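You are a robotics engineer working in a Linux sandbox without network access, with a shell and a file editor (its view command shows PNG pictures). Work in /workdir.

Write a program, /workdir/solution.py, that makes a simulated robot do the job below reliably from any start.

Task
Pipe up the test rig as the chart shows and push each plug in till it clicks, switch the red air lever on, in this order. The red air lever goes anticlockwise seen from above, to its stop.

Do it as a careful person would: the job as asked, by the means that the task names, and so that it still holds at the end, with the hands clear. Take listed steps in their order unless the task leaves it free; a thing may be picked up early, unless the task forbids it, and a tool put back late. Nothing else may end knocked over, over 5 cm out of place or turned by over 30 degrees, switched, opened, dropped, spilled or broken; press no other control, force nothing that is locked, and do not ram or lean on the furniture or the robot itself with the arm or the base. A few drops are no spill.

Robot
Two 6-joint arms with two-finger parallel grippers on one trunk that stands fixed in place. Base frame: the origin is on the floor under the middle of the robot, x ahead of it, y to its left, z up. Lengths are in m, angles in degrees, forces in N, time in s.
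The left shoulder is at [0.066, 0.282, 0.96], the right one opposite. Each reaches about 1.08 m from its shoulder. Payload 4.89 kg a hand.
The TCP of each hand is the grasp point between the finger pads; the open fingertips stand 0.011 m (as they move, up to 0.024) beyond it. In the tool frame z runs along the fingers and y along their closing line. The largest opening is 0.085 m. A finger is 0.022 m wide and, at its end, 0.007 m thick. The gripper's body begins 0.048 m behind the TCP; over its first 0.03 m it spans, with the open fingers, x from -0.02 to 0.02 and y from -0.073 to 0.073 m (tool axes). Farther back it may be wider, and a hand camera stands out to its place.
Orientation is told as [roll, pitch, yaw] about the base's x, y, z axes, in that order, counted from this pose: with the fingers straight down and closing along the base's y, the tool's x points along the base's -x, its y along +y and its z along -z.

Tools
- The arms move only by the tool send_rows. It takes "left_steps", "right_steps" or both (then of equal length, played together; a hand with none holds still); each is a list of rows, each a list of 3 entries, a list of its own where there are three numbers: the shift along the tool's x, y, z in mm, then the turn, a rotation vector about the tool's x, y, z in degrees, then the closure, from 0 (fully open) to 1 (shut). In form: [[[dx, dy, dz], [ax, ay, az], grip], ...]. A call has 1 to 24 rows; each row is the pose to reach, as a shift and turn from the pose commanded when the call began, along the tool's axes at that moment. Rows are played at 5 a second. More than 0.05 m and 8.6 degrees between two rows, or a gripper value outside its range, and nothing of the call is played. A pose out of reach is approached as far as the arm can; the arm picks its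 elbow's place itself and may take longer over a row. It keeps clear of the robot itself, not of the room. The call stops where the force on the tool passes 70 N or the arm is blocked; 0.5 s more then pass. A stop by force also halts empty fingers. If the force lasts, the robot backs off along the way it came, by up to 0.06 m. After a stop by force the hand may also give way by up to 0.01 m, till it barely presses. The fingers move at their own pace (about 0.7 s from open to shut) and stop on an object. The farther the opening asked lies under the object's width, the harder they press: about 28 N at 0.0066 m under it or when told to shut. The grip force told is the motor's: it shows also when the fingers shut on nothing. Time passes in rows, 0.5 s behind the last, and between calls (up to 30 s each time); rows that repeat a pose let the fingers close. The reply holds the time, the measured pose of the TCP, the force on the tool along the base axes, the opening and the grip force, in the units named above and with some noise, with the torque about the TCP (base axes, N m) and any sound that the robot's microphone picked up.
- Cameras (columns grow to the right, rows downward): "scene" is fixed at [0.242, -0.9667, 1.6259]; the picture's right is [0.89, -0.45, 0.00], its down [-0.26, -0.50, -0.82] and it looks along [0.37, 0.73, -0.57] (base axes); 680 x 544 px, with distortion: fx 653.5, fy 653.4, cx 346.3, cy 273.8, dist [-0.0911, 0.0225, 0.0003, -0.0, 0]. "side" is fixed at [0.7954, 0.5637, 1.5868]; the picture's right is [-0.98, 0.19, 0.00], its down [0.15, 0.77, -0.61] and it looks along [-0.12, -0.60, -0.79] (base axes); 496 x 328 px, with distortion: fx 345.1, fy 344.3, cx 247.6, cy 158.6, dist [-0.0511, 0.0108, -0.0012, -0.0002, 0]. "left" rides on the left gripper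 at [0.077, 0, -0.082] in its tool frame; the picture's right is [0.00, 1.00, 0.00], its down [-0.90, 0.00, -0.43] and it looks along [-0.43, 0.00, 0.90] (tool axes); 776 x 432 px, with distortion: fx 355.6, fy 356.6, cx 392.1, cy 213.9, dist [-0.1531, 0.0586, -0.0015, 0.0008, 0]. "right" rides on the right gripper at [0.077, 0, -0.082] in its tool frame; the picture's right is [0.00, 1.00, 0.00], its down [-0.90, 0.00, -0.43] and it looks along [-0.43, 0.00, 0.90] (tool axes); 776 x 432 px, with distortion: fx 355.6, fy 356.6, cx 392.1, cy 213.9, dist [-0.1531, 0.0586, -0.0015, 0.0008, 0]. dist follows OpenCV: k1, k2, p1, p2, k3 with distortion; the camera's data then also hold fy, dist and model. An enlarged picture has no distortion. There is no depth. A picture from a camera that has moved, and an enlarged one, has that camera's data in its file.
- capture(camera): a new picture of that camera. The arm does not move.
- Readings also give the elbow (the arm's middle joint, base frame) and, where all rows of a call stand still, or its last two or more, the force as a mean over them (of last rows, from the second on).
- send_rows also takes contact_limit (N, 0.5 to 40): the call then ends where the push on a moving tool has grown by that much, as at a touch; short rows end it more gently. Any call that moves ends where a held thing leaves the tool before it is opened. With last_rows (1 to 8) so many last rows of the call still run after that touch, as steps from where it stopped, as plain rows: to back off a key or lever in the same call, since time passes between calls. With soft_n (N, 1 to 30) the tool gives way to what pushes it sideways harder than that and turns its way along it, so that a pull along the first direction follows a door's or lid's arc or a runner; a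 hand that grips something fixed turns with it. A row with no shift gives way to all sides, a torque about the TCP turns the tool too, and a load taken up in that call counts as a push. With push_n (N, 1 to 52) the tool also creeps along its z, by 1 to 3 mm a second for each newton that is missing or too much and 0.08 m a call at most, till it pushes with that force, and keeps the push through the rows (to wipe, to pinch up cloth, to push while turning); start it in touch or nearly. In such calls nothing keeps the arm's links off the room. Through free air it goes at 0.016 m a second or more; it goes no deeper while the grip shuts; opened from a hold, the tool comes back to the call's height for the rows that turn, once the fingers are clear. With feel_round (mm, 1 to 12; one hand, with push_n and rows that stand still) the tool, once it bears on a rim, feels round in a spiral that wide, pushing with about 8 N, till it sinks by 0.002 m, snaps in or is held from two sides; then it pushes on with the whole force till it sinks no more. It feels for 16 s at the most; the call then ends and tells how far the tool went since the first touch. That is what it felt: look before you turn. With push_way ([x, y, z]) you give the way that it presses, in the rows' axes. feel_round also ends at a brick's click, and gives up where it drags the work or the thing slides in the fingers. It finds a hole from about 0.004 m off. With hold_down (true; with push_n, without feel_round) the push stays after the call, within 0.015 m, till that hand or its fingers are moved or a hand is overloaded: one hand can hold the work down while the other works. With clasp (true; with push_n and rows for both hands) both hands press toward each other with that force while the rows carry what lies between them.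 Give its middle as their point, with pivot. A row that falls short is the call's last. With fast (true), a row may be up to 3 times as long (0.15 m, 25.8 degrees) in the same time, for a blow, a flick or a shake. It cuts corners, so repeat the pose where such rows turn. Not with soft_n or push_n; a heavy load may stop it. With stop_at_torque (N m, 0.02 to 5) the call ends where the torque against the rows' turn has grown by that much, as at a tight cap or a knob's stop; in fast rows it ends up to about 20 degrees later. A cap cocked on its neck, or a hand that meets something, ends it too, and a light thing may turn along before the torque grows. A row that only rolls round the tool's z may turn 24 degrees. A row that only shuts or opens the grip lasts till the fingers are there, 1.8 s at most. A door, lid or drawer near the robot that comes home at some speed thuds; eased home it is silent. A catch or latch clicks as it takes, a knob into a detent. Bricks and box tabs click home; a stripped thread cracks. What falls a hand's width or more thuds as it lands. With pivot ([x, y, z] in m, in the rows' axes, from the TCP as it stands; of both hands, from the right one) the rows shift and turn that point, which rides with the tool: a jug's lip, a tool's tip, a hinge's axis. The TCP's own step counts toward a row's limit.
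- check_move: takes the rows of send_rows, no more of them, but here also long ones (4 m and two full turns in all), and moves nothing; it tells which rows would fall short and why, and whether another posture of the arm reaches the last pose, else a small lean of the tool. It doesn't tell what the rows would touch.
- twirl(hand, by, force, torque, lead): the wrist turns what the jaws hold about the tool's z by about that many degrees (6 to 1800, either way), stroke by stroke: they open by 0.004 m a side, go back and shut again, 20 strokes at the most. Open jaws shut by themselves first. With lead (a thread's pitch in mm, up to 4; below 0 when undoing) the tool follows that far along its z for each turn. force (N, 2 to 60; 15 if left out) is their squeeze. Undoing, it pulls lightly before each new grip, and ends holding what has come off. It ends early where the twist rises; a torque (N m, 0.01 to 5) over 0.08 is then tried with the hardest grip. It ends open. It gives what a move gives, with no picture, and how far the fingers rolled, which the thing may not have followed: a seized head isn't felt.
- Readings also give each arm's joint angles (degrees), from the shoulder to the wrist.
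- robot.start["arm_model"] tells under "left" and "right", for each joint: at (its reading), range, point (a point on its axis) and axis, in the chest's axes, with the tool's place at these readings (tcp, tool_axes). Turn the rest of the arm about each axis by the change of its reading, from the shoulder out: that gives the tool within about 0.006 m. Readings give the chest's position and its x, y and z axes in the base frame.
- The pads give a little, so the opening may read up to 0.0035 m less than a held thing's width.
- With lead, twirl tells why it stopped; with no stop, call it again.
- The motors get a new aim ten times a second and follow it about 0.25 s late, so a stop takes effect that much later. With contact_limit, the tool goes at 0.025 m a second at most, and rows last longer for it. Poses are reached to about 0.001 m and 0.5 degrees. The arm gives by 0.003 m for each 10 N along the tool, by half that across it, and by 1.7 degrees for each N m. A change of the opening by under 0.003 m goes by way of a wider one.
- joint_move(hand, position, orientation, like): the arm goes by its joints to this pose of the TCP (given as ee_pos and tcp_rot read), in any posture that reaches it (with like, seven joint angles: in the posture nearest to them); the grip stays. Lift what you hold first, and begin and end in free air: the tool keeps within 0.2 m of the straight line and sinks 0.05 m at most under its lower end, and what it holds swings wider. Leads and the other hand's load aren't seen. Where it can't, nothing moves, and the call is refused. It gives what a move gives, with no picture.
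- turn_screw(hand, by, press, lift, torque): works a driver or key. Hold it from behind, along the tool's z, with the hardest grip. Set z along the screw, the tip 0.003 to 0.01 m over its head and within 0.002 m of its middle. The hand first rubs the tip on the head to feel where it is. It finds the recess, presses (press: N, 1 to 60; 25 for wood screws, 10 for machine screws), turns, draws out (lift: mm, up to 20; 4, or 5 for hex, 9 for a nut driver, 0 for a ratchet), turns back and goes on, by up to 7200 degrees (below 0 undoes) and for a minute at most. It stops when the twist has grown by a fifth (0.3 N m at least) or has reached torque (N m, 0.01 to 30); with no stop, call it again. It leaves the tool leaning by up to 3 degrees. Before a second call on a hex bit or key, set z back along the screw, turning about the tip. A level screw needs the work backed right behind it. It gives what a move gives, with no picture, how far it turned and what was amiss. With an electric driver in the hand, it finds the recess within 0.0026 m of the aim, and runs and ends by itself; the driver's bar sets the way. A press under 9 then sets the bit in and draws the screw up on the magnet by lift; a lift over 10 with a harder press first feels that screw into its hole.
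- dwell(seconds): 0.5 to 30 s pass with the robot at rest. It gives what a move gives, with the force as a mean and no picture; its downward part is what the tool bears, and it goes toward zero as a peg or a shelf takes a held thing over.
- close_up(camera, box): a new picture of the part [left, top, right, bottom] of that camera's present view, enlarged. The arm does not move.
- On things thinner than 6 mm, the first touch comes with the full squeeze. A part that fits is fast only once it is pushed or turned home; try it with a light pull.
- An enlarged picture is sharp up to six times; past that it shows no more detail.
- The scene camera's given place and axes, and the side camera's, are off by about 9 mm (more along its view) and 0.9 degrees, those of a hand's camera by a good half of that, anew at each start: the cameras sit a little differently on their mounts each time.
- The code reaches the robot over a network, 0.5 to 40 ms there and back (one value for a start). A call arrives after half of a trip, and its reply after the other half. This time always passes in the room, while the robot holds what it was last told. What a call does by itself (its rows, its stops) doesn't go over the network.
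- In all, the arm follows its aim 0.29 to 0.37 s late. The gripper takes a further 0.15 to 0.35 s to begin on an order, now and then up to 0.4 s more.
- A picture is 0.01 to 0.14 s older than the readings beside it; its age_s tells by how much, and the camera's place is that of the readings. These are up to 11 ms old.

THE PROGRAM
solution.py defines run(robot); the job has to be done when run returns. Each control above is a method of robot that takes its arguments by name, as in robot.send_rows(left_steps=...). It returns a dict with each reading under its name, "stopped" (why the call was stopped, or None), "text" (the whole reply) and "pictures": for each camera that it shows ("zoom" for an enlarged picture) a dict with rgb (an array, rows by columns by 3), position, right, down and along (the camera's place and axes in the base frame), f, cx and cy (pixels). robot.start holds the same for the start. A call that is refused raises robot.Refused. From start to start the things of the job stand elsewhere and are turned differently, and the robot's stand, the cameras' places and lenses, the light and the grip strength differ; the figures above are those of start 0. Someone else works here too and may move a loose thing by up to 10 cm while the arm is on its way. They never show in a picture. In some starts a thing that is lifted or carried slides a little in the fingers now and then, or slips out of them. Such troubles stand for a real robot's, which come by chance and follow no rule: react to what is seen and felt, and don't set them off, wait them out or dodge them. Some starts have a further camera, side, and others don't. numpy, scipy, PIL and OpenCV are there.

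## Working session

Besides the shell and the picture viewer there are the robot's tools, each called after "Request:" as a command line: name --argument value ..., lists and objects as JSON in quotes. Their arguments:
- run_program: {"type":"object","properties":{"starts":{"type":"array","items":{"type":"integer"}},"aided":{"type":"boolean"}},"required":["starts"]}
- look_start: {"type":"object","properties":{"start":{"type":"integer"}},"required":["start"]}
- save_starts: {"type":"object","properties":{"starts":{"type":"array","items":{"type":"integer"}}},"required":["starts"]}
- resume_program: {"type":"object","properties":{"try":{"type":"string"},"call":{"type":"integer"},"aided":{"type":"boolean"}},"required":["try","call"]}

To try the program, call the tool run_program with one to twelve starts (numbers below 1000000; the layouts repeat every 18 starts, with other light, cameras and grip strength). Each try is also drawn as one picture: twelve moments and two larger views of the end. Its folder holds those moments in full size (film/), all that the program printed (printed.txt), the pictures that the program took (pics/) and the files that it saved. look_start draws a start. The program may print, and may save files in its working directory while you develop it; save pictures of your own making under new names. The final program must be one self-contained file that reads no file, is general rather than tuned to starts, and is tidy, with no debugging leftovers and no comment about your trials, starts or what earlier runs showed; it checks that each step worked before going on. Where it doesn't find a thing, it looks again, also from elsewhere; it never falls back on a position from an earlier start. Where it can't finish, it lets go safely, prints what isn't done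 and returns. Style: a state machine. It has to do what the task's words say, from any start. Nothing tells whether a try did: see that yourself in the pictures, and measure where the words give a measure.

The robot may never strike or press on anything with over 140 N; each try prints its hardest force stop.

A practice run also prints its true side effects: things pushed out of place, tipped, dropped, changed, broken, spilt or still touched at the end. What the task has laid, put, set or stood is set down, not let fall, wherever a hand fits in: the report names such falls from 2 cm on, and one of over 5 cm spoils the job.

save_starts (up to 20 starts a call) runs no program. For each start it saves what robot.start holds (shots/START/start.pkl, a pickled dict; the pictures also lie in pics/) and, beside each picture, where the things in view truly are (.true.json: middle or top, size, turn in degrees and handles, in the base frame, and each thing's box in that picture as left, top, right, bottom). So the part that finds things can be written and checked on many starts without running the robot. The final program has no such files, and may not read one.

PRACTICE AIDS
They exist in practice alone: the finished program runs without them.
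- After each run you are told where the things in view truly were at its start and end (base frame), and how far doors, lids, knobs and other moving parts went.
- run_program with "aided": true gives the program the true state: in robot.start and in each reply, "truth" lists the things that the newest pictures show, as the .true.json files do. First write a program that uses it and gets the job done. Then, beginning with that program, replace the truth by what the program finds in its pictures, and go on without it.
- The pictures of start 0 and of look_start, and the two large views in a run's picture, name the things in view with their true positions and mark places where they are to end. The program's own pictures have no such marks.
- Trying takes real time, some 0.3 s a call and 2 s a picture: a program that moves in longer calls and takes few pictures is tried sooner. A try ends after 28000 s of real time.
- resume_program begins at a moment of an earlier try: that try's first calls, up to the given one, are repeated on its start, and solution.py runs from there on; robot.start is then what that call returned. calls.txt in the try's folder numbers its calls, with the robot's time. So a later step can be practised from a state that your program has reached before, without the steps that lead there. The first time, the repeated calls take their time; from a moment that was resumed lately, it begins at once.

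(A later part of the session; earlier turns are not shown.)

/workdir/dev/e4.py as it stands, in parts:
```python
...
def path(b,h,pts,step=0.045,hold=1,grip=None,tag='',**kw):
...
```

```bash
cd /workdir && sed -n 900,1478p solution.py
```

```text
class Hands:
    """Moves the two hands, takes their pictures and keeps the newest readings."""

    MAX_ROWS, MAX_STEP, MAX_TURN = 24, 0.045, 8.0

    def __init__(self, robot):
        self.robot = robot
        self.readings = robot.start
        self.closure = {hand: 0.0 for hand in HANDS}
        self.mounts = {hand: np.zeros(6) for hand in HANDS}
        self.whites = {hand: np.ones(3) for hand in HANDS}
        self.heard = set()  # the sounds of plugs since they were last heeded

    def pose(self, hand):
        return Pose(np.array(self.readings[hand + "_ee_pos"]), tool_axes(*self.readings[hand + "_tcp_rot"]))

    def opening(self, hand):
        return self.readings[hand + "_gripper_width"]

    def force(self, hand):
        return np.array(self.readings.get(hand + "_mean force", self.readings[hand + "_contact_force"]))

    def view(self, hand):
        return self._view(hand, self.robot.capture(camera=hand)["pictures"][hand])

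    def close_view(self, hand, points):
        """An enlarged picture of the part of the hand camera's view that holds the points."""
        picture = self.robot.start["pictures"][hand]
        first = Pose(np.array(self.robot.start[hand + "_ee_pos"]),
                     tool_axes(*self.robot.start[hand + "_tcp_rot"]))
        now = self.pose(hand)
        as_at_first = (np.asarray(points) - now.place) @ now.axes @ first.axes.T + first.place
        pixels = self._view(hand, picture).pixels(as_at_first)
        size = np.array(picture["rgb"].shape[1::-1])
        half = size / 2 * np.clip((np.ptp(pixels, axis=0) / size).max(), 1 / 6, 1)
        middle = np.clip((pixels.min(0) + pixels.max(0)) / 2, half, size - half)
        box = np.round([*(middle - half), *(middle + half)]).astype(int).tolist()
        return self._view(hand, self.robot.close_up(camera=hand, box=box)["pictures"]["zoom"])

    def _view(self, hand, picture):
        return View(picture, hand, self.pose(hand), self.opening(hand), self.mounts[hand], self.whites[hand])

    def move(self, hand, *poses, **options):
        return self.move_together({hand: poses}, **options)

    def nudge(self, hand, shift, **options):
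        return self.move(hand, shifted(self.pose(hand), shift), **options)

    def plan_opening(self, hand, opening):
        """Lets the fingers go to this opening during the hand's next move."""
        self.closure[hand] = 1.0 - opening / OPENING

    def set_opening(self, hand, opening):
        self.plan_opening(hand, opening)
        self.move(hand, self.pose(hand), rest=0)

    def feel_round(self, hand, way, force):
        """Presses the way given while the tool feels round for a hole."""
        pose = self.pose(hand)
        self._send(**{hand + "_steps": [self._row(hand, pose, pose)] * 2}, push_n=force,
                   push_way=(way @ pose.axes).tolist(), feel_round=4)

    def reaches(self, hand, *poses):
        rows = [self._row(hand, self.pose(hand), pose) for pose in poses]
        try:
            return "fall short" not in self.robot.check_move(**{hand + "_steps": rows})["text"]
        except self.robot.Refused:
            return False

    def move_together(self, paths, step=MAX_STEP, rest=1, **limits):
        """Takes each hand through its poses. Returns whether it went without being stopped."""
        rows = {hand: self._split(self.pose(hand), poses, step) for hand, poses in paths.items()}
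        count = max(map(len, rows.values())) + rest
        rows = {hand: poses + poses[-1:] * (count - len(poses)) for hand, poses in rows.items()}
        bases = {hand: self.pose(hand) for hand in paths}
        for first in range(0, count, self.MAX_ROWS):
            parts = {hand: poses[first:first + self.MAX_ROWS] for hand, poses in rows.items()}
            steps = {hand + "_steps": [self._row(hand, bases[hand], pose) for pose in poses]
                     for hand, poses in parts.items()}
            if not self._send(**steps, **limits):
                return False
            bases = {hand: poses[-1] for hand, poses in parts.items()}
        return True

    def _send(self, **arguments):
        try:
            self.readings = self.robot.send_rows(**arguments)
        except self.robot.Refused as refusal:
            raise Setback(f"a move was refused: {refusal}") from refusal
        self.heard.update(sound for sound in ("snap", "pop") if sound in str(self.readings.get("heard")))
        return self.readings["stopped"] is None

    def _row(self, hand, base, pose):
        turn = Rotation.from_matrix(base.axes.T @ pose.axes).as_rotvec(degrees=True)
        return [(1000 * (pose.place - base.place) @ base.axes).tolist(), turn.tolist(), self.closure[hand]]

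    def _split(self, last, poses, step):
        rows = []
        for pose in poses:
            turn = Rotation.from_matrix(last.axes.T @ pose.axes).as_rotvec(degrees=True)
            count = int(max(distance(last.place, pose.place) / step, np.linalg.norm(turn) / self.MAX_TURN)) + 1
            for share in np.arange(1, count + 1) / count:
                rows.append(Pose(last.place + share * (pose.place - last.place),
                                 last.axes @ Rotation.from_rotvec(share * turn, degrees=True).as_matrix()))
            last = pose
        return rows


# ---------------------------------------------------------------- the job

@dataclasses.dataclass
class Record:
    """What has been tried with the plug that is meant for one port."""

    shifts: int = 0
    carries: int = 0
    changes_of_hand: int = 0
    grasped_badly: bool = False
    failed_pinches: list = dataclasses.field(default_factory=list)
    unseen_at: list = dataclasses.field(default_factory=list)


class State(enum.Enum):
    SURVEY = "find the ports and the lever, and calibrate the hand cameras"
    READ_CHART = "learn which hose joins which ports"
    CHOOSE = "find the loose plugs and choose the next"
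    INSPECT = "look closely at that plug and at what lies round it"
    SHIFT = "draw a badly lying plug to a free place"
    GRASP = "take the plug"
    CARRY = "bring it before its port"
    INSERT = "push it in till it clicks"
    LET_GO = "set down whatever the hand still holds, and lift the hand"
    VERIFY = "see that the plugs sit in their ports"
    RESEAT = "push home a plug that stands out"
    SWITCH_ON = "turn the air lever to its stop"
    WITHDRAW = "take the hands away"
    DONE = "report"


class Job:
    """Each state is the method of its name. It returns the next state, or raises a Setback."""

    MAX_REPEATS = 5  # of a state that is simply tried again
    MAX_SETBACKS = 100  # in all
    MAX_TRIES = 24  # for one hose
    TRIED_AGAIN = (State.SURVEY, State.READ_CHART, State.LET_GO, State.VERIFY, State.SWITCH_ON)

    def __init__(self, robot):
        self.hands = Hands(robot)
        self.setbacks = Counter()
        self.rig = self.bench = None
        self.links = {}  # the two ports of each colour
        self.tries = Counter()  # for each colour
        self.records = defaultdict(Record)  # for each port
        self.hand, self.plug, self.port, self.hold = HANDS[0], None, None, None
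        self.grip, self.opening, self.path = None, PLUG_OPENING, None
        self.misses = 0  # close looks in a row that found nothing; the next ones are from elsewhere
        self.shut_heading, self.air_on = None, False

    def run(self):
        state = State.SURVEY
        while state is not State.DONE:
            try:
                state = self.step(state)
            except (Setback, *FAILED_FITS) as setback:
                print(f"Could not {state.value}: {setback}.")
                state = self.after_setback(state)
        self.report()

    def step(self, state):
        return getattr(self, state.name.lower())()

    def after_setback(self, state):
        self.setbacks[state] += 1
        if state is State.WITHDRAW:
            return State.DONE
        if state not in self.TRIED_AGAIN:
            return State.LET_GO
        return state if self.setbacks[state] < self.MAX_REPEATS else State.WITHDRAW

    def report(self):
        if not self.links:
            print("Not done: the rig or its chart could not be made out, so nothing is piped up.")
        for colour in self.links:
            if self.free_ports(colour):
                print(f"Not done: the {colour} hose is missing in ports {self.free_ports(colour)}.")
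        if self.air_on:
            print("Done: the rig is piped up and the air is on.")
        else:
            print("Not done: the air lever is not at its stop.")

    # ------------------------------------------------------------ moves and looks

    def route(self, hand, pose):
        """The way to a pose that keeps over everything on the bench."""
        floor = self.rig.bench + SAFE_HEIGHT
        now = self.hands.pose(hand)
        return [shifted(end, max(0.0, floor - end.place[2]) * UP) for end in (now, pose)] + [pose]

    def parked(self, hand):
        rig = self.rig
        return Pose(rig.point(-0.3, SIDES[hand] * (rig.half_length + 0.17), 0.3), leaning(5, rig.heading))

    def look_with_both(self, poses):
        """Opens both hands and takes them to the poses, given for the left and the right one."""
        for hand in HANDS:
            self.hands.plan_opening(hand, OPENING)
        self.hands.move_together({hand: self.route(hand, pose) for hand, pose in zip(HANDS, poses)}, rest=2)

    def go_alone(self, hand, pose, opening):
        """Takes one hand to a pose, and the other out of its way."""
        self.hands.plan_opening(hand, opening)
        paths = {each: self.route(each, pose if each == hand else self.parked(each)) for each in HANDS}
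        if not self.hands.move_together(paths, rest=2):
            self.hands.move(hand, pose, rest=2)

    def views_round(self, hand, place):
        """Three steep pictures of a place, from different sides."""
        views, twist = [], (0, 20, -20)[self.misses % 3]
        for lean, heading in ((3, 55), (-13, 0), (3, -55)):
            pose = looking_at(place, 0.27, lean, self.rig.heading + SIDES[hand] * heading + twist)
            self.go_alone(hand, pose, OPENING)
            views.append(self.hands.view(hand))
        return views

    def look_at_lever(self):
        known = self.bench.lever
        views = self.views_round(self.hand, known.pivot + 0.01 * direction(known.heading + LEVER_TRAVEL / 2))
        lever = find_lever(views, self.rig, known)
        self.misses = 0 if lever else self.misses + 1
        if lever is None:
            raise Setback("the lever is not in sight")
        return lever

    def come_down(self, pose, slack):
        """Brings the working hand gently down to a pose."""
        self.hands.move(self.hand, withdrawn(pose, 0.012), step=0.01, rest=0, contact_limit=5)
        if distance(self.hands.pose(self.hand).place, pose.place) < 0.016:
            self.hands.move(self.hand, pose, step=0.003, contact_limit=5)
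        if distance(self.hands.pose(self.hand).place, pose.place) > slack:
            raise Setback("something stopped the hand on its way down")

    def hover(self, pose, opening):
        """Takes the working hand over a pose and makes sure that the plug still lies where it did.

        A plug that was found again where it had seemed gone is only hidden from here.
        """
        self.go_alone(self.hand, withdrawn(pose, 0.1), opening)
        self.hands.move(self.hand, withdrawn(pose, 0.07))
        view, unseen_at = self.hands.view(self.hand), self.records[self.port].unseen_at
        is_hidden = view.sample(view.clear, self.plug.middle) < 0.5 or count_near(self.plug.middle, unseen_at, 0.004)
        if not is_hidden and likeness(self.plug, [view]) < 0.2:
            unseen_at.append(self.plug.middle)
            raise Setback("the plug is not to be seen where it lay")

    def holds(self, width):
        return abs(self.hands.opening(self.hand) - width) < 0.002

    def check_hold(self):
        """Sees how the plug sits in the working hand. Its range from the camera is taken to be unchanged."""
        if not self.holds(2 * BARREL_RADIUS):
            raise Setback("the fingers do not hold just the plug")
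        tool, before = self.hands.pose(self.hand), self.hold
        guesses = [Hold(before.middle, before.rise + tilt).plug(self.plug.colour, tool) for tilt in (0, 12, -12)]
        view = self.hands.close_view(self.hand, guesses[0].point([-0.04, 0.05])).with_dark(self.bench.blocks)
        patch = Patch(view, guesses[0], 0.001)
        plug = min((fitted(guess, [view], slack=(0.002, 0.001, 0.002, 10, 3)) for guess in guesses),
                   key=lambda plug: np.sum(patch.errors(plug) ** 2))
        self.hold = Hold.of(plug, tool)
        has_slid = distance(self.hold.middle, before.middle) > 0.0025 or abs(self.hold.rise) > 10
        if has_slid or self.hold.middle[0] < AHEAD - 0.0045 or not shows_barrel(plug, [view]):
            raise Setback("the plug does not sit well in the fingers")

    def before_port(self, gap, lift=0.0):
        """The pose that sets the held plug in line with its port, with that gap between them."""
        tool = Pose(np.zeros(3), leaning(LEAN - self.hold.rise, self.rig.heading))
        tip = self.hold.plug(self.plug.colour, tool).point(TIP_END)
        return shifted(tool, self.rig.ports[self.port] - gap * self.rig.inward + lift * UP - tip)

    def gap_to_port(self):
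        tip = self.hold.plug(self.plug.colour, self.hands.pose(self.hand)).point(TIP_END)
        return (self.rig.ports[self.port] - tip) @ self.rig.inward

    def approach_port(self):
        """Brings the held plug's tip into its port, or to the first touch."""
        way_in = [[self.before_port(0.018, CARRY_LIFT), self.before_port(0.014)]]
        way_in += [[self.before_port(gap)] for gap in (0.007, 0.003, -0.007)]
        for poses in way_in:
            if not self.hands.move(self.hand, *poses, step=0.003 if len(poses) == 1 else 0.01, contact_limit=6):
                break
        if not self.holds(2 * BARREL_RADIUS):
            raise Setback("it slipped out")

    def push(self):
        return -self.hands.force(self.hand) @ self.rig.inward

    def push_home(self, travel):
        """Pushes the held plug on by so much and then harder till it clicks; then eases off."""
        for length in (travel + CLICK_FORCE * GIVE, 0.003, 0.003):
            if "snap" in self.hands.heard or self.push() > CLICK_FORCE + 5:
                break
            if not self.hands.nudge(self.hand, length * self.rig.inward, step=0.002, contact_limit=30):
                break
        if self.push() > 3:
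            self.hands.nudge(self.hand, -self.push() * GIVE * self.rig.inward, step=0.003)

    def release(self):
        if self.hands.closure[self.hand] == 1.0:
            self.hands.set_opening(self.hand, max(self.opening, self.hands.opening(self.hand) + 0.006))
        self.hands.move(self.hand, withdrawn(self.hands.pose(self.hand), 0.09), step=0.02, rest=0)

    def loose_plugs(self, colour, views, grid):
        """The more tries a hose has taken, the less like a plug a thing may look."""
        least_likeness = np.interp(self.tries[colour], (4, 12), (0.45, 0.25))
        return find_plugs(colour, views, grid, self.bench.has_room, least_likeness)

    def free_ports(self, colour):
        return [port for port in self.links[colour] if port not in self.bench.seated]

    def hoses_to_do(self):
        return [colour for colour in self.links if self.free_ports(colour) and self.tries[colour] < self.MAX_TRIES]

    # ------------------------------------------------------------ the states

    def survey(self):
        hands, attempt = self.hands, self.setbacks[State.SURVEY]
        offset = np.array([(0, 0, 0), (0, 0.08, 0.02), (0, -0.08, 0.02), (-0.08, 0, 0.05), (0.05, 0, 0.05)][attempt])
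        views = {hand: [] for hand in HANDS}

        def look(poses):
            hands.move_together({hand: [pose] for hand, pose in zip(HANDS, poses)}, rest=3)
            for hand in HANDS:
                views[hand].append(hands.view(hand))

        for ahead, height in ((0.66, 1.02), (0.68, 0.92)):
            look(Pose(offset + [ahead, SIDES[hand] * 0.18, height], leaning(25, 0)) for hand in HANDS)
        rows = {hand: longest_row(rings_in_pair(*views[hand]), 0.006) for hand in HANDS}
        if min(map(len, rows.values())) < 3:
            raise Setback("too few ports are in sight")
        rough = Rig(longest_row(np.vstack(list(rows.values())), 0.02))
        for range_, lean, heading in ((0.22, 40, 0), (0.22, 30, 35), (0.26, 5, 0), (0.22, 30, -35), (0.2, 45, -10)):
            look(looking_at(rough.point(0, SIDES[hand] * 0.17, PORT_HEIGHT), range_, lean, rough.heading + heading)
                 for hand in HANDS)
        self.rig, hands.mounts = calibrate(views, rows)
        lever = find_lever(views["left"], self.rig) or find_lever(views["right"], self.rig)
        if lever is None:
            raise Setback("the lever is not in sight")
        hands.whites = {hand: bench_white(views[hand], self.rig) for hand in HANDS}
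        self.bench = Bench(self.rig, lever)
        return State.READ_CHART

    def read_chart(self):
        rig, attempt = self.rig, self.setbacks[State.READ_CHART]
        side, lean = ((0, 30), (-0.1, 22), (0.08, 22), (-0.05, 40), (0.05, 15))[attempt]
        self.look_with_both(looking_at(rig.point(0, SIDES[hand] * 0.16, 0.055), 0.26, lean + 10, rig.heading)
                            for hand in HANDS)
        ends = (-0.04, rig.half_length + 0.04)
        labels = [self.hands.close_view(hand, [rig.point(0, SIDES[hand] * end, 0.06) for end in ends])
                  for hand in HANDS]
        self.go_alone("right", looking_at(rig.point(0.2, side, 0.17), 0.5, lean, rig.heading), OPENING)
        _, field = chart_rows(self.hands.view("right"), rig)
        chart = self.hands.close_view("right", field(-0.5, 2.3, -1.2, 4.8)[::8, ::8].reshape(-1, 3))
        self.links = links_of_chart(chart, labels, rig)
        print("The chart joins these ports, counted from the right:", self.links)
        return State.CHOOSE

    def choose(self):
        rig, bench, colours = self.rig, self.bench, self.hoses_to_do()
        if not colours or "pop" in self.hands.heard:
            return State.VERIFY
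        grid = bench.grid(rig.point(-0.15, 0, 0), rig.half_length + 0.35, 0.2, 0.002)
        for depth, side, height, lean in np.roll(OVERVIEWS, -self.misses, axis=0):
            self.look_with_both(Pose(rig.point(depth, SIDES[hand] * side, height), leaning(lean, rig.heading))
                                for hand in HANDS)
            views = [self.hands.view(hand).leave_out(bench.lever_parts) for hand in HANDS]
            loose = {colour: self.loose_plugs(colour, views, grid)[:len(self.free_ports(colour))] for colour in colours}
            colour = self.next_hose(loose)
            if len(loose[colour]) == len(self.free_ports(colour)):
                break
        self.tries[colour] += 1 if loose[colour] else 6
        if not loose[colour]:
            print(f"No loose {colour} plug is in sight.")
            return State.VERIFY
        self.plug, self.port = self.next_plug(loose[colour], self.free_ports(colour))
        side = rig.local(self.plug.middle)[1] + rig.local(rig.ports[self.port])[1]
        self.hand = HANDS[(side < 0.14) ^ (self.records[self.port].changes_of_hand % 2)]
        return State.INSPECT

    def next_hose(self, loose):
        """A begun hose comes first, one that resists last; else the order that hinders least."""
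        costs = {(first, later): self.bench.hindrance(self.links[first], self.free_ports(later), loose[later])
                 for first, later in itertools.permutations(loose, 2)}
        order = min(itertools.permutations(loose),
                    key=lambda colours: sum(costs[pair] for pair in itertools.combinations(colours, 2)))
        return min(order, key=lambda colour: (self.tries[colour] // 6, len(self.free_ports(colour))))

    def next_plug(self, plugs, ports):
        """The right plug goes to the right port. The one that leads the way goes first, if a hand fits in."""
        plugs = sorted(plugs, key=lambda plug: self.rig.local(plug.middle)[1])
        if len(plugs) < len(ports):
            return plugs[0], min(ports, key=lambda port: distance(self.rig.ports[port], plugs[0].middle))
        leftward = (self.rig.ports[ports].mean(0) - np.mean([plug.middle for plug in plugs], 0)) @ self.rig.along > 0
        pairs = list(zip(plugs, ports))[::-1 if leftward else 1]
        return max(pairs, key=lambda pair: self.bench.can_grasp(pair[0], self.bench.grasp_pose(pair[0])))

    def inspect(self):
        bench, record = self.bench, self.records[self.port]
        views = [view.leave_out(bench.lever_parts) for view in self.views_round(self.hand, self.plug.middle)]
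        near = self.loose_plugs(self.plug.colour, views, bench.grid(self.plug.middle, 0.05, 0.05, 0.001))
        self.misses = 0 if near else self.misses + 1
        if not near:
            raise Setback("the plug no longer lies where it did")
        self.plug = min(near, key=lambda plug: distance(plug.middle, self.plug.middle))
        hose = trace_hose(self.plug, views, self.rig)
        obstacles = obstacles_round(self.plug, hose, views, self.rig)
        self.grip, self.opening = bench.plan_grasp(self.plug, obstacles, 20 + 30 * record.shifts), PLUG_OPENING
        if self.grip is not None and not record.grasped_badly:
            if self.hands.reaches(self.hand, self.grip, bench.grasp_pose(bench.seat(self.port, self.plug.colour))):
                return State.GRASP
            record.changes_of_hand += 1
        self.grip, self.opening = bench.plan_pinch(self.plug, hose, obstacles, record.failed_pinches)
        self.path = bench.plan_shift(self.plug, self.grip, obstacles, self.port, record.shifts % 2 == 1)
        if not self.hands.reaches(self.hand, self.grip, *self.path):
            record.changes_of_hand += 1
            raise Setback("the plug is out of this hand's reach")
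        return State.SHIFT

    def shift(self):
        record = self.records[self.port]
        print(f"Shifting a {self.plug.colour} plug to a free place.")
        self.hover(self.grip, self.opening)
        record.grasped_badly = False
        try:
            self.come_down(self.grip, 0.004)
            self.hands.nudge(self.hand, 0.0005 * UP, rest=0)
            self.hands.set_opening(self.hand, 0.0)
            if not self.holds(2 * (BARREL_RADIUS if self.opening == PLUG_OPENING else HOSE_RADIUS) - 0.0005):
                raise Setback("the fingers missed it")
            record.shifts += 1
            path = [shifted(pose, 0.005 * UP) for pose in (self.hands.pose(self.hand), *self.path)]
            if not self.hands.move(self.hand, *path, step=0.01, rest=0, contact_limit=5):
                raise Setback("it did not come all the way")
        except Setback:
            record.failed_pinches.append(self.grip.place)
            raise
        return State.LET_GO

    def grasp(self):
        self.hover(self.grip, self.opening)
        try:
            self.come_down(self.grip, 0.0035)
            self.hands.set_opening(self.hand, 0.0)
            self.hold = Hold.of(self.plug, self.hands.pose(self.hand))
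            self.check_hold()
        except Setback:
            self.records[self.port].grasped_badly = True
            raise
        return State.CARRY

    def carry(self):
        record = self.records[self.port]
        start, end = self.hands.pose(self.hand), self.before_port(0.07, CARRY_LIFT)
        drawn = shifted(start, 0.004 * UP - 0.015 * self.plug.axis)
        clear = shifted(drawn, -max(0.0, self.rig.local(drawn.place)[0] + 0.085) * self.rig.inward)
        lifted = shifted(clear, (end.place - clear.place) * UP)
        limit = 5 + 2 * min(2, record.carries)
        record.carries += 1
        if not self.hands.move(self.hand, drawn, clear, lifted, end, step=0.015, contact_limit=limit):
            raise Setback("its hose caught on something" if self.holds(2 * BARREL_RADIUS) else "it slipped out")
        return State.INSERT

    def insert(self):
        hands, hand = self.hands, self.hand
        hands.heard.discard("snap")
        for _ in range(3):
            self.check_hold()
            self.approach_port()
            if "snap" not in hands.heard and abs(self.gap_to_port()) < 0.0045:
                hands.feel_round(hand, self.rig.inward, CLICK_FORCE)
            if "snap" in hands.heard or self.gap_to_port() < -0.0045:
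                self.push_home(self.gap_to_port() + TIP_END - BARREL_HALF)
            if "snap" in hands.heard:
                print(f"A {self.plug.colour} plug clicked into port {self.port}.")
                self.bench.seated[self.port] = self.plug.colour
                del self.records[self.port]
                self.release()
                return State.CHOOSE
            hands.nudge(hand, min(0.0, self.gap_to_port() - 0.016) * self.rig.inward, step=0.003, rest=0)
            hands.move(hand, self.before_port(0.018, CARRY_LIFT), self.before_port(0.07, CARRY_LIFT), step=0.015)
        raise Setback("it did not click")

    def let_go(self):
        hands, hand = self.hands, self.hand
        if hands.closure[hand] == 1.0 and hands.opening(hand) > 0.002:
            now = hands.pose(hand)
            if self.rig.local(now.place)[2] > self.rig.local(self.grip.place)[2] + 0.01:
                clear = shifted(now, -max(0.0, self.rig.local(now.place)[0] + 0.1) * self.rig.inward)
                hands.move(hand, clear, step=0.015, rest=0, contact_limit=6)
            lowest = self.bench.over_bench(shifted(hands.pose(hand), -SAFE_HEIGHT * UP), 0.001)
            hands.move(hand, lowest, step=0.004, rest=0, contact_limit=4)
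        if self.rig.local(hands.pose(hand).place)[2] < 0.1:
            self.release()
        return State.CHOOSE if sum(self.setbacks.values()) < self.MAX_SETBACKS else State.WITHDRAW

    def verify(self):
        rig, bench = self.rig, self.bench
        self.hands.heard.clear()
        views = []
        for lean, heading in ((-10, 0), (3, -30)):
            self.look_with_both(looking_at(rig.point(-0.02, side * 0.16, PORT_HEIGHT), 0.26, lean,
                                           rig.heading + side * heading) for side in SIDES.values())
            views += [self.hands.view(hand) for hand in HANDS]
        gaps = {}
        for colour, ports in self.links.items():
            for port in ports:
                found = plug_at_seat(bench.seat(port, colour), views)
                if found is None:
                    if bench.seated.pop(port, None):
                        print(f"The {colour} plug has come out of port {port}.")
                elif self.tries[colour] < self.MAX_TRIES:
                    gaps[port] = found, distance(found.middle, bench.seat(port, colour).middle)
        for port, (plug, gap) in gaps.items():
            if gap > 0.004 or port not in bench.seated:
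                self.plug, self.port = plug, port
                return State.RESEAT
        if len(bench.seated) == len(rig.ports):
            return State.SWITCH_ON
        return State.CHOOSE if self.hoses_to_do() else State.WITHDRAW

    def reseat(self):
        print(f"Pushing the {self.plug.colour} plug in port {self.port} home again.")
        self.tries[self.plug.colour] += 3
        self.hand = HANDS[int(self.rig.local(self.plug.middle)[1] < 0.07)]
        self.grip, self.opening = self.bench.grasp_pose(self.plug), PLUG_OPENING
        self.go_alone(self.hand, withdrawn(self.grip, 0.07), self.opening)
        self.come_down(self.grip, 0.004)
        self.hands.set_opening(self.hand, 0.0)
        if self.holds(2 * BARREL_RADIUS):
            self.push_home(distance(self.plug.middle, self.bench.seat(self.port, self.plug.colour).middle))
            self.bench.seated[self.port] = self.plug.colour
        self.release()
        return State.VERIFY

    def switch_on(self):
        hands, hand = self.hands, HANDS[int(self.rig.local(self.bench.lever.pivot)[1] < 0)]
        self.hand, self.opening = hand, LEVER_OPENING
        lever = self.look_at_lever()
        if self.shut_heading is None:
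            self.shut_heading = lever.heading

        def astride(turn):
            place = lever.pivot + 0.68 * HANDLE_LENGTH * direction(lever.heading + turn) + (FINGER_END - 0.008) * UP
            return Pose(place, leaning(0, lever.heading + turn + 180))

        def reached():
            return wrapped(heading_of(hands.pose(hand).place - lever.pivot) - lever.heading)

        self.go_alone(hand, withdrawn(astride(0), 0.05), self.opening)
        self.come_down(astride(0), 0.003)
        free_turn = max(0.0, LEVER_TRAVEL - 8 - wrapped(lever.heading - self.shut_heading))
        hands.move(hand, *map(astride, np.linspace(0, free_turn, 18)), rest=0, contact_limit=14)
        stopped = not hands.move(hand, *map(astride, reached() + np.arange(2, 48, 2)), contact_limit=10)
        eased = astride(reached() - 3)
        hands.move(hand, eased, withdrawn(eased, 0.07), step=0.02)
        turned = wrapped(self.look_at_lever().heading - self.shut_heading)
        if not stopped or turned < LEVER_TRAVEL - 5:
            raise Setback(f"it has turned by {turned:.0f} degrees and is not at its stop")
        print(f"The air lever has turned by {turned:.0f} degrees to its stop.")
        self.air_on = True
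        return State.WITHDRAW

    def withdraw(self):
        if self.rig is not None:
            self.look_with_both(map(self.parked, HANDS))
        return State.DONE


def run(robot):
    Job(robot).run()
```

```bash
cd /workdir && cat dev/sheet.py; cat dev/build.sh; cat dev/logwrap.py; cat dev/ed.py; cat dev/pics.py
```

```text
import sys,glob,cv2,numpy as np,os
# sheet.py out cols scale files...
out,cols,sc=sys.argv[1],int(sys.argv[2]),float(sys.argv[3]); fs=sys.argv[4:]
W,H=int(776*sc),int(436*sc); ims=[]
for f in fs:
    im=cv2.imread(f); k=min(W/im.shape[1],H/im.shape[0]); im=cv2.resize(im,None,fx=k,fy=k,interpolation=cv2.INTER_AREA)
    c=np.zeros((H,W,3),np.uint8); c[:im.shape[0],:im.shape[1]]=im[:H,:W]
    cv2.putText(c,os.path.basename(f)[:-4],(5,15),0,0.5,(0,255,255),1); ims.append(c)
while len(ims)%cols: ims.append(np.zeros((H,W,3),np.uint8))
cv2.imwrite(out,np.vstack([np.hstack(ims[i:i+cols]) for i in range(0,len(ims),cols)]))
#!/bin/bash
# build.sh [final | extra files]
cd /workdir
if [ "$1" = final ]; then cat src/*.py > solution.py; else cat src/*.py dev/logwrap.py dev/tail.py "$@" > solution.py; fi
python -m pyflakes solution.py 2>/dev/null; python -c "import solution" && wc -l solution.py


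# ---- development only
import pickle, time, traceback
class Logged:
    def __init__(s, robot):
        s._r = robot; s.start = robot.start; s.Refused = robot.Refused; s.log = [('start', {}, robot.start)]; s.tag = ''; s.notes = []; s.truth = robot.start.get('truth')
    def __getattr__(s, name):
        f = getattr(s._r, name)
        def call(**kw):
            rep = f(**kw); s.log.append((s.tag + ':' + name, kw, rep))
            if rep.get('truth'): s.truth = rep['truth']
            return rep
        return call
    def save(s, **extra):
        out = []
        for tag, kw, rep in s.log:
            rep = dict(rep)
            if rep.get('pictures'):
                rep['pictures'] = {c: dict(p, rgb=cv2.imencode('.png', p['rgb'])[1].tobytes()) for c, p in rep['pictures'].items()}
            out.append((tag, kw, rep))
        pickle.dump(dict(log=out, notes=s.notes, **extra), open('log.pkl', 'wb'))
def sub(f,a,b):
    f='/workdir/src/'+[x for x in __import__('os').listdir('/workdir/src') if x.startswith(str(f))][0]
    s=open(f).read(); assert s.count(a)==1,(f,s.count(a),a); open(f,'w').write(s.replace(a,b))
def between(f,a,b,new):
    f='/workdir/src/'+[x for x in __import__('os').listdir('/workdir/src') if x.startswith(str(f))][0]
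    s=open(f).read(); assert s.count(a)==1,(f,s.count(a),a); i=s.index(a); j=s.index(b,i) if b else len(s); open(f,'w').write(s[:i]+new+s[j:])
import sys,pickle,cv2,numpy as np
# pics.py run cols scale filter(tag:cam) [slice]
run,cols,sc=sys.argv[1],int(sys.argv[2]),float(sys.argv[3]); flt=sys.argv[4].split(','); 
log=pickle.load(open(run+'/log.pkl','rb')); W,H=int(776*sc),int(436*sc); ims=[]
for i,(tag,rep) in enumerate(log):
    for c,pic in rep.get('pictures',{}).items():
        if any(f in f'{tag}:{c}' for f in flt):
            im=cv2.resize(np.ascontiguousarray(pic['rgb'][:,:,::-1]),(W,H),interpolation=cv2.INTER_AREA); im=cv2.convertScaleAbs(im,alpha=1.3)
            cv2.putText(im,f'{i} {tag}:{c}',(5,15),0,0.5,(0,255,255),1); ims.append(im)
if len(sys.argv)>5: ims=eval('[ims[i] for i in np.r_[%s] if i<len(ims)]'%sys.argv[5])
while len(ims)%cols: ims.append(np.zeros((H,W,3),np.uint8))
cv2.imwrite('/workdir/tmp/s.png',np.vstack([np.hstack(ims[i:i+cols]) for i in range(0,len(ims),cols)]))
```

```bash
cd /workdir && P=runs/012_start128/pics && python - <<'E'
import cv2,numpy as np
P='/workdir/runs/012_start128/pics/'
fs=['039_right','073_right','099_right','124_right','148_right','167_right']
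ims=[]
for f in fs:
    im=cv2.imread(P+f+'.png'); im=cv2.convertScaleAbs(im,alpha=1.5); im=im[:, 60:716]
    cv2.putText(im,f,(5,15),0,0.5,(0,255,255),1); ims.append(im)
cv2.imwrite('/workdir/tmp/s.png',np.vstack([np.hstack(ims[i:i+2]) for i in range(0,6,2)]))
E
```

```text
(no output)
```

View /workdir/tmp/s.png

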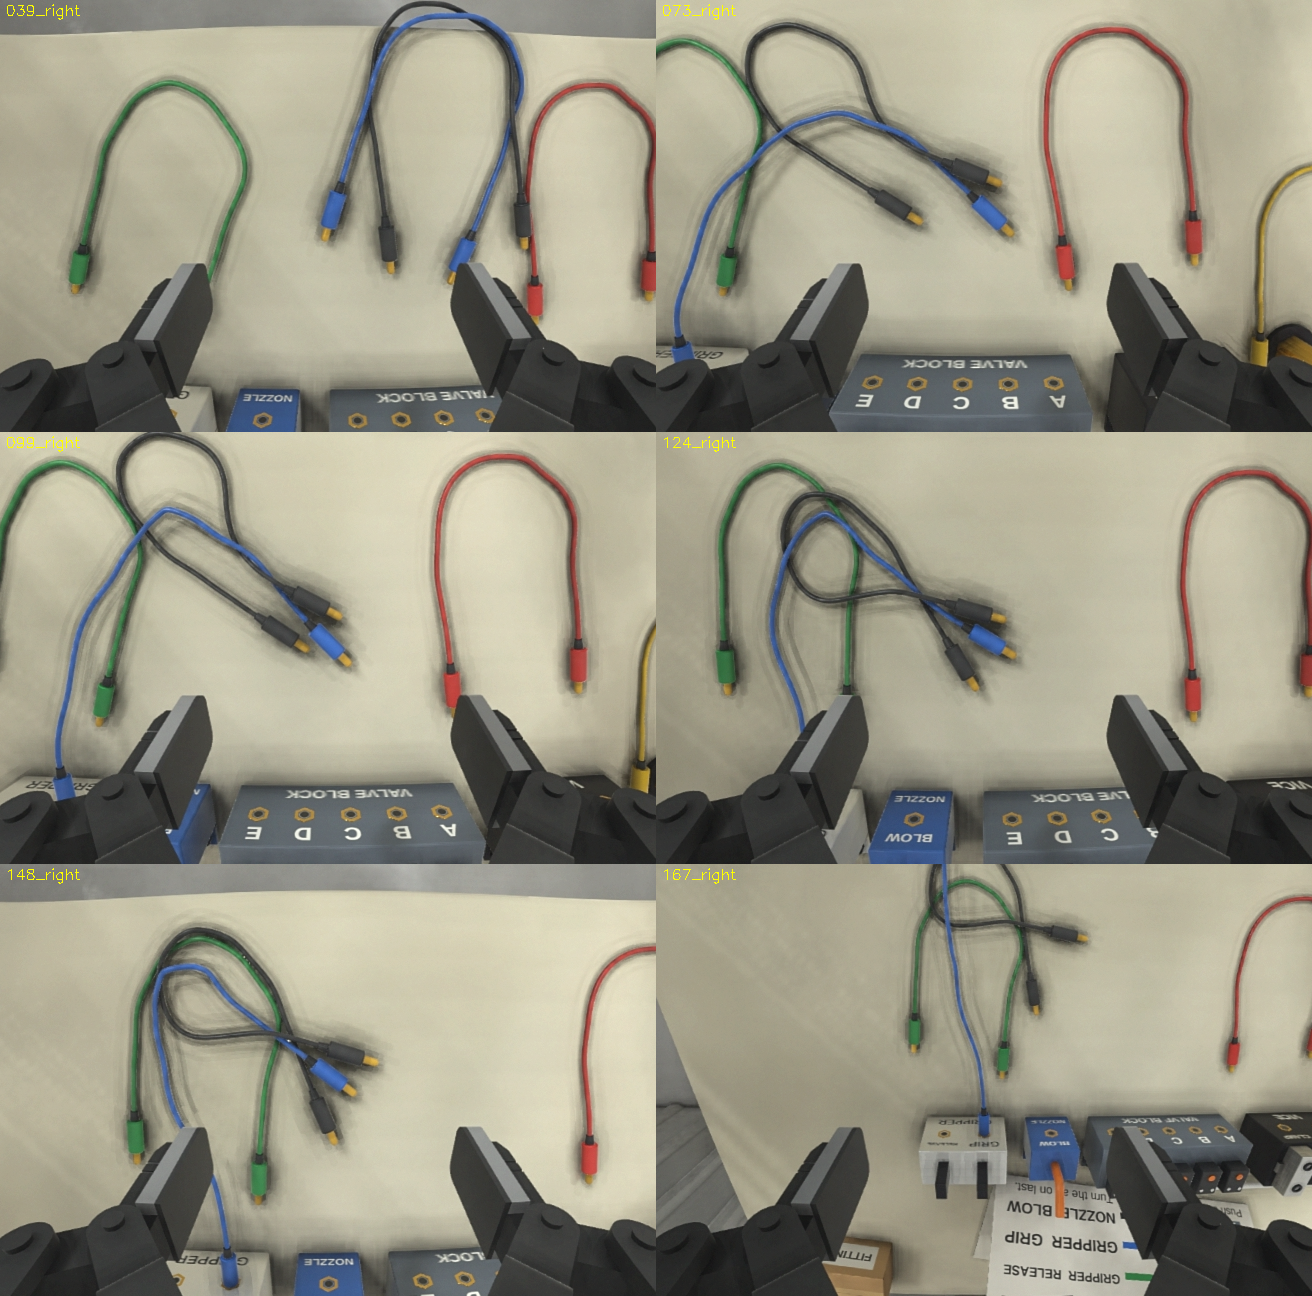

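```bash
cd /workdir && cat > dev/insp.py <<'E'
import sys,glob,os,cv2,numpy as np
# insp.py run cols scale [slice] : the middle picture of each close look
run,cols,sc=sys.argv[1],int(sys.argv[2]),float(sys.argv[3])
calls=[l.split() for l in open(run+'/calls.txt')]
pics=sorted(f for f in glob.glob(run+'/pics/*.png') if not os.path.basename(f).startswith('000'))
shots=[i for i,c in enumerate(calls) if c[3] in('capture','close_up')]
at=dict(zip(shots,pics)); names=[c[3] for c in calls]; ims=[]
for i,n in enumerate(names):
    if n=='check_move' and names[i-1]=='capture':
        k=shots.index(i-1); f=at.get(shots[k-1])
        if f is None: continue
        im=cv2.imread(f); im=cv2.convertScaleAbs(im,alpha=200/np.percentile(im,85))[20:412,150:640]
        im=cv2.resize(im,None,fx=sc,fy=sc,interpolation=cv2.INTER_AREA)
        cv2.putText(im,f'#{len(ims)} call {calls[i][0]} {os.path.basename(f)[:-4]}',(5,15),0,0.5,(0,0,255),1); ims.append(im)
print(len(shots),len(pics),len(ims))
if len(sys.argv)>4: ims=eval('[ims[i] for i in np.r_[%s] if i<len(ims)]'%sys.argv[4])
while len(ims)%cols: ims.append(np.zeros_like(ims[0]))
cv2.imwrite('/workdir/tmp/s.png',np.vstack([np.hstack(ims[i:i+cols]) for i in range(0,len(ims),cols)]))
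E
python dev/insp.py runs/012_start146 4 0.75 2:8,10:22
```

```text
185 185 21
```

View /workdir/tmp/s.png

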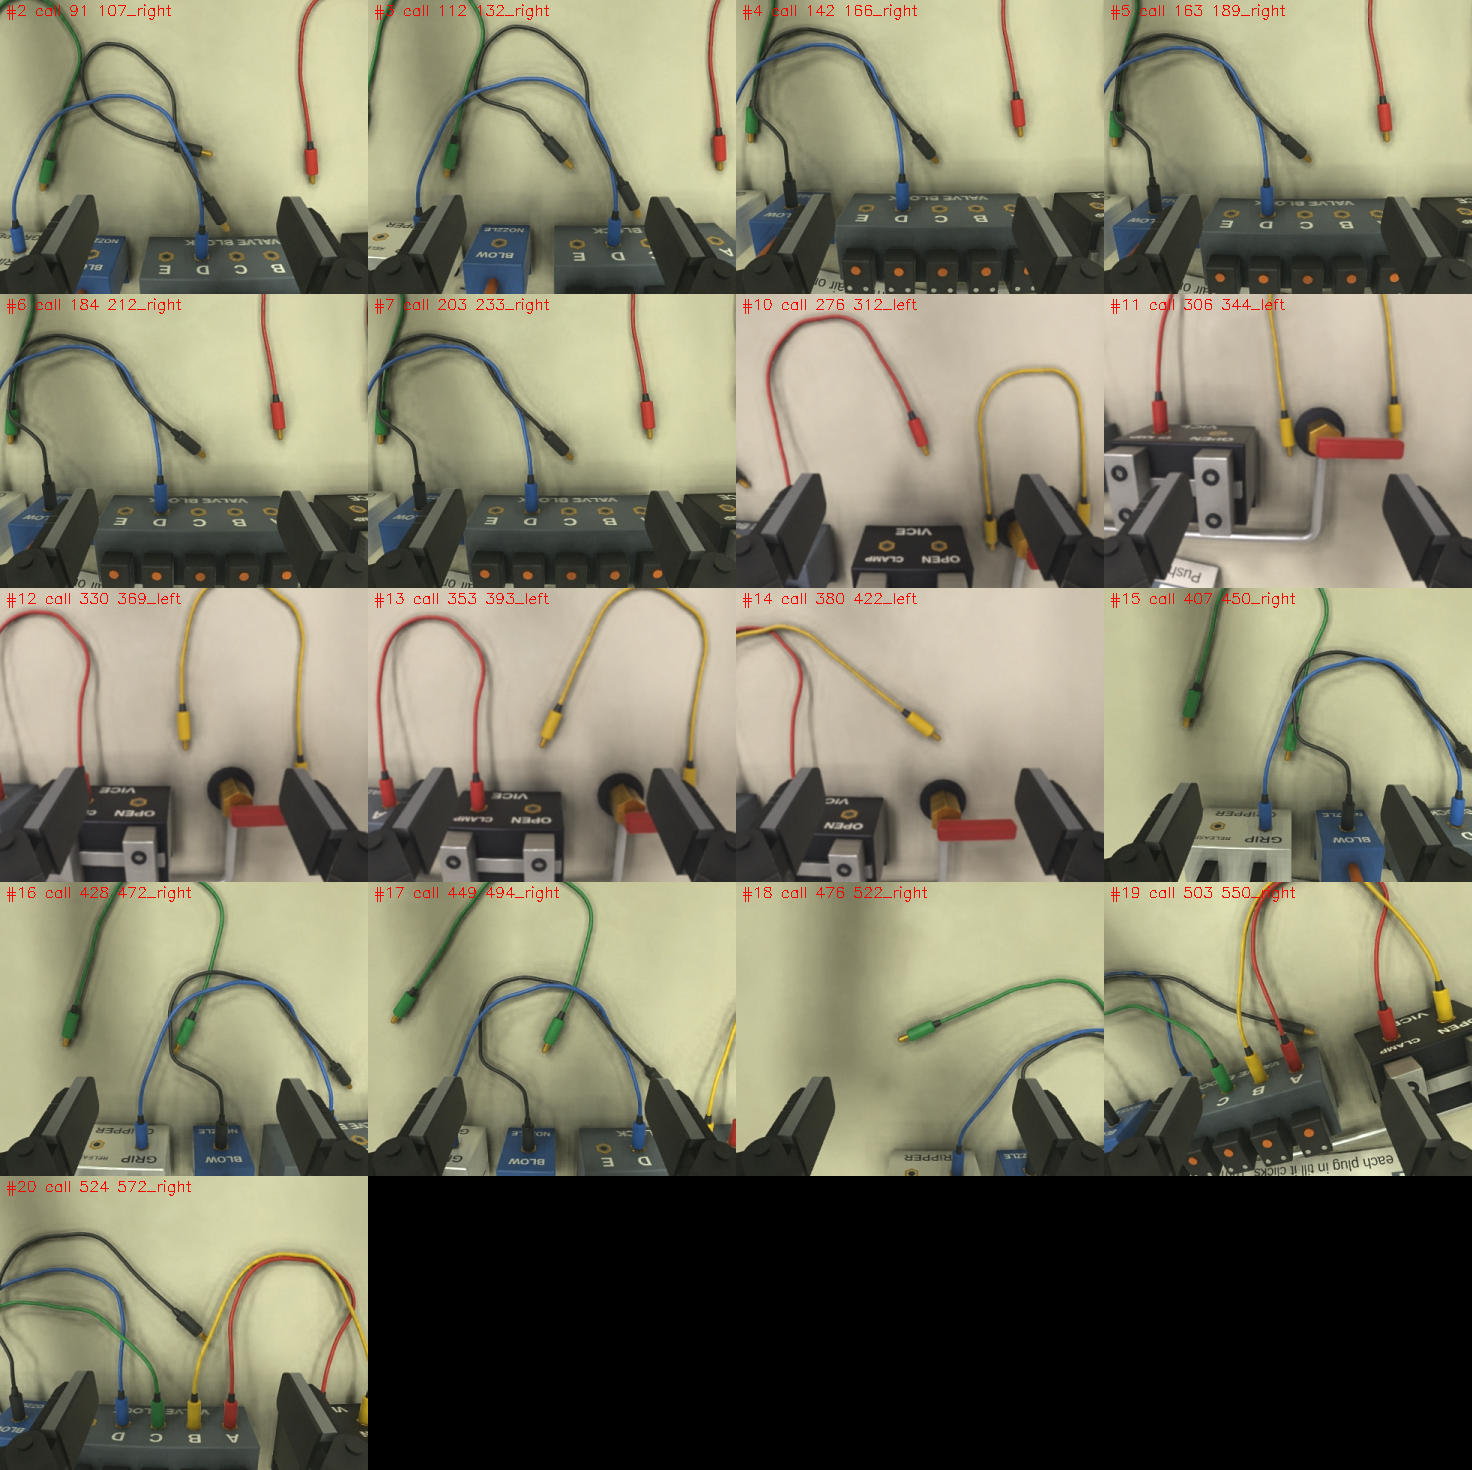

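```bash
cd /workdir && python dev/insp.py runs/012_start131 4 0.7 4:16 && cp tmp/s.png tmp/s1.png && python dev/insp.py runs/012_start115 4 0.7 4:12 && python - <<'E'
import cv2,numpy as np
cv2.imwrite('/workdir/tmp/s.png',np.vstack([cv2.imread('/workdir/tmp/s1.png'),cv2.imread('/workdir/tmp/s.png')]))
E
```

```text
152 152 17
135 135 14
```

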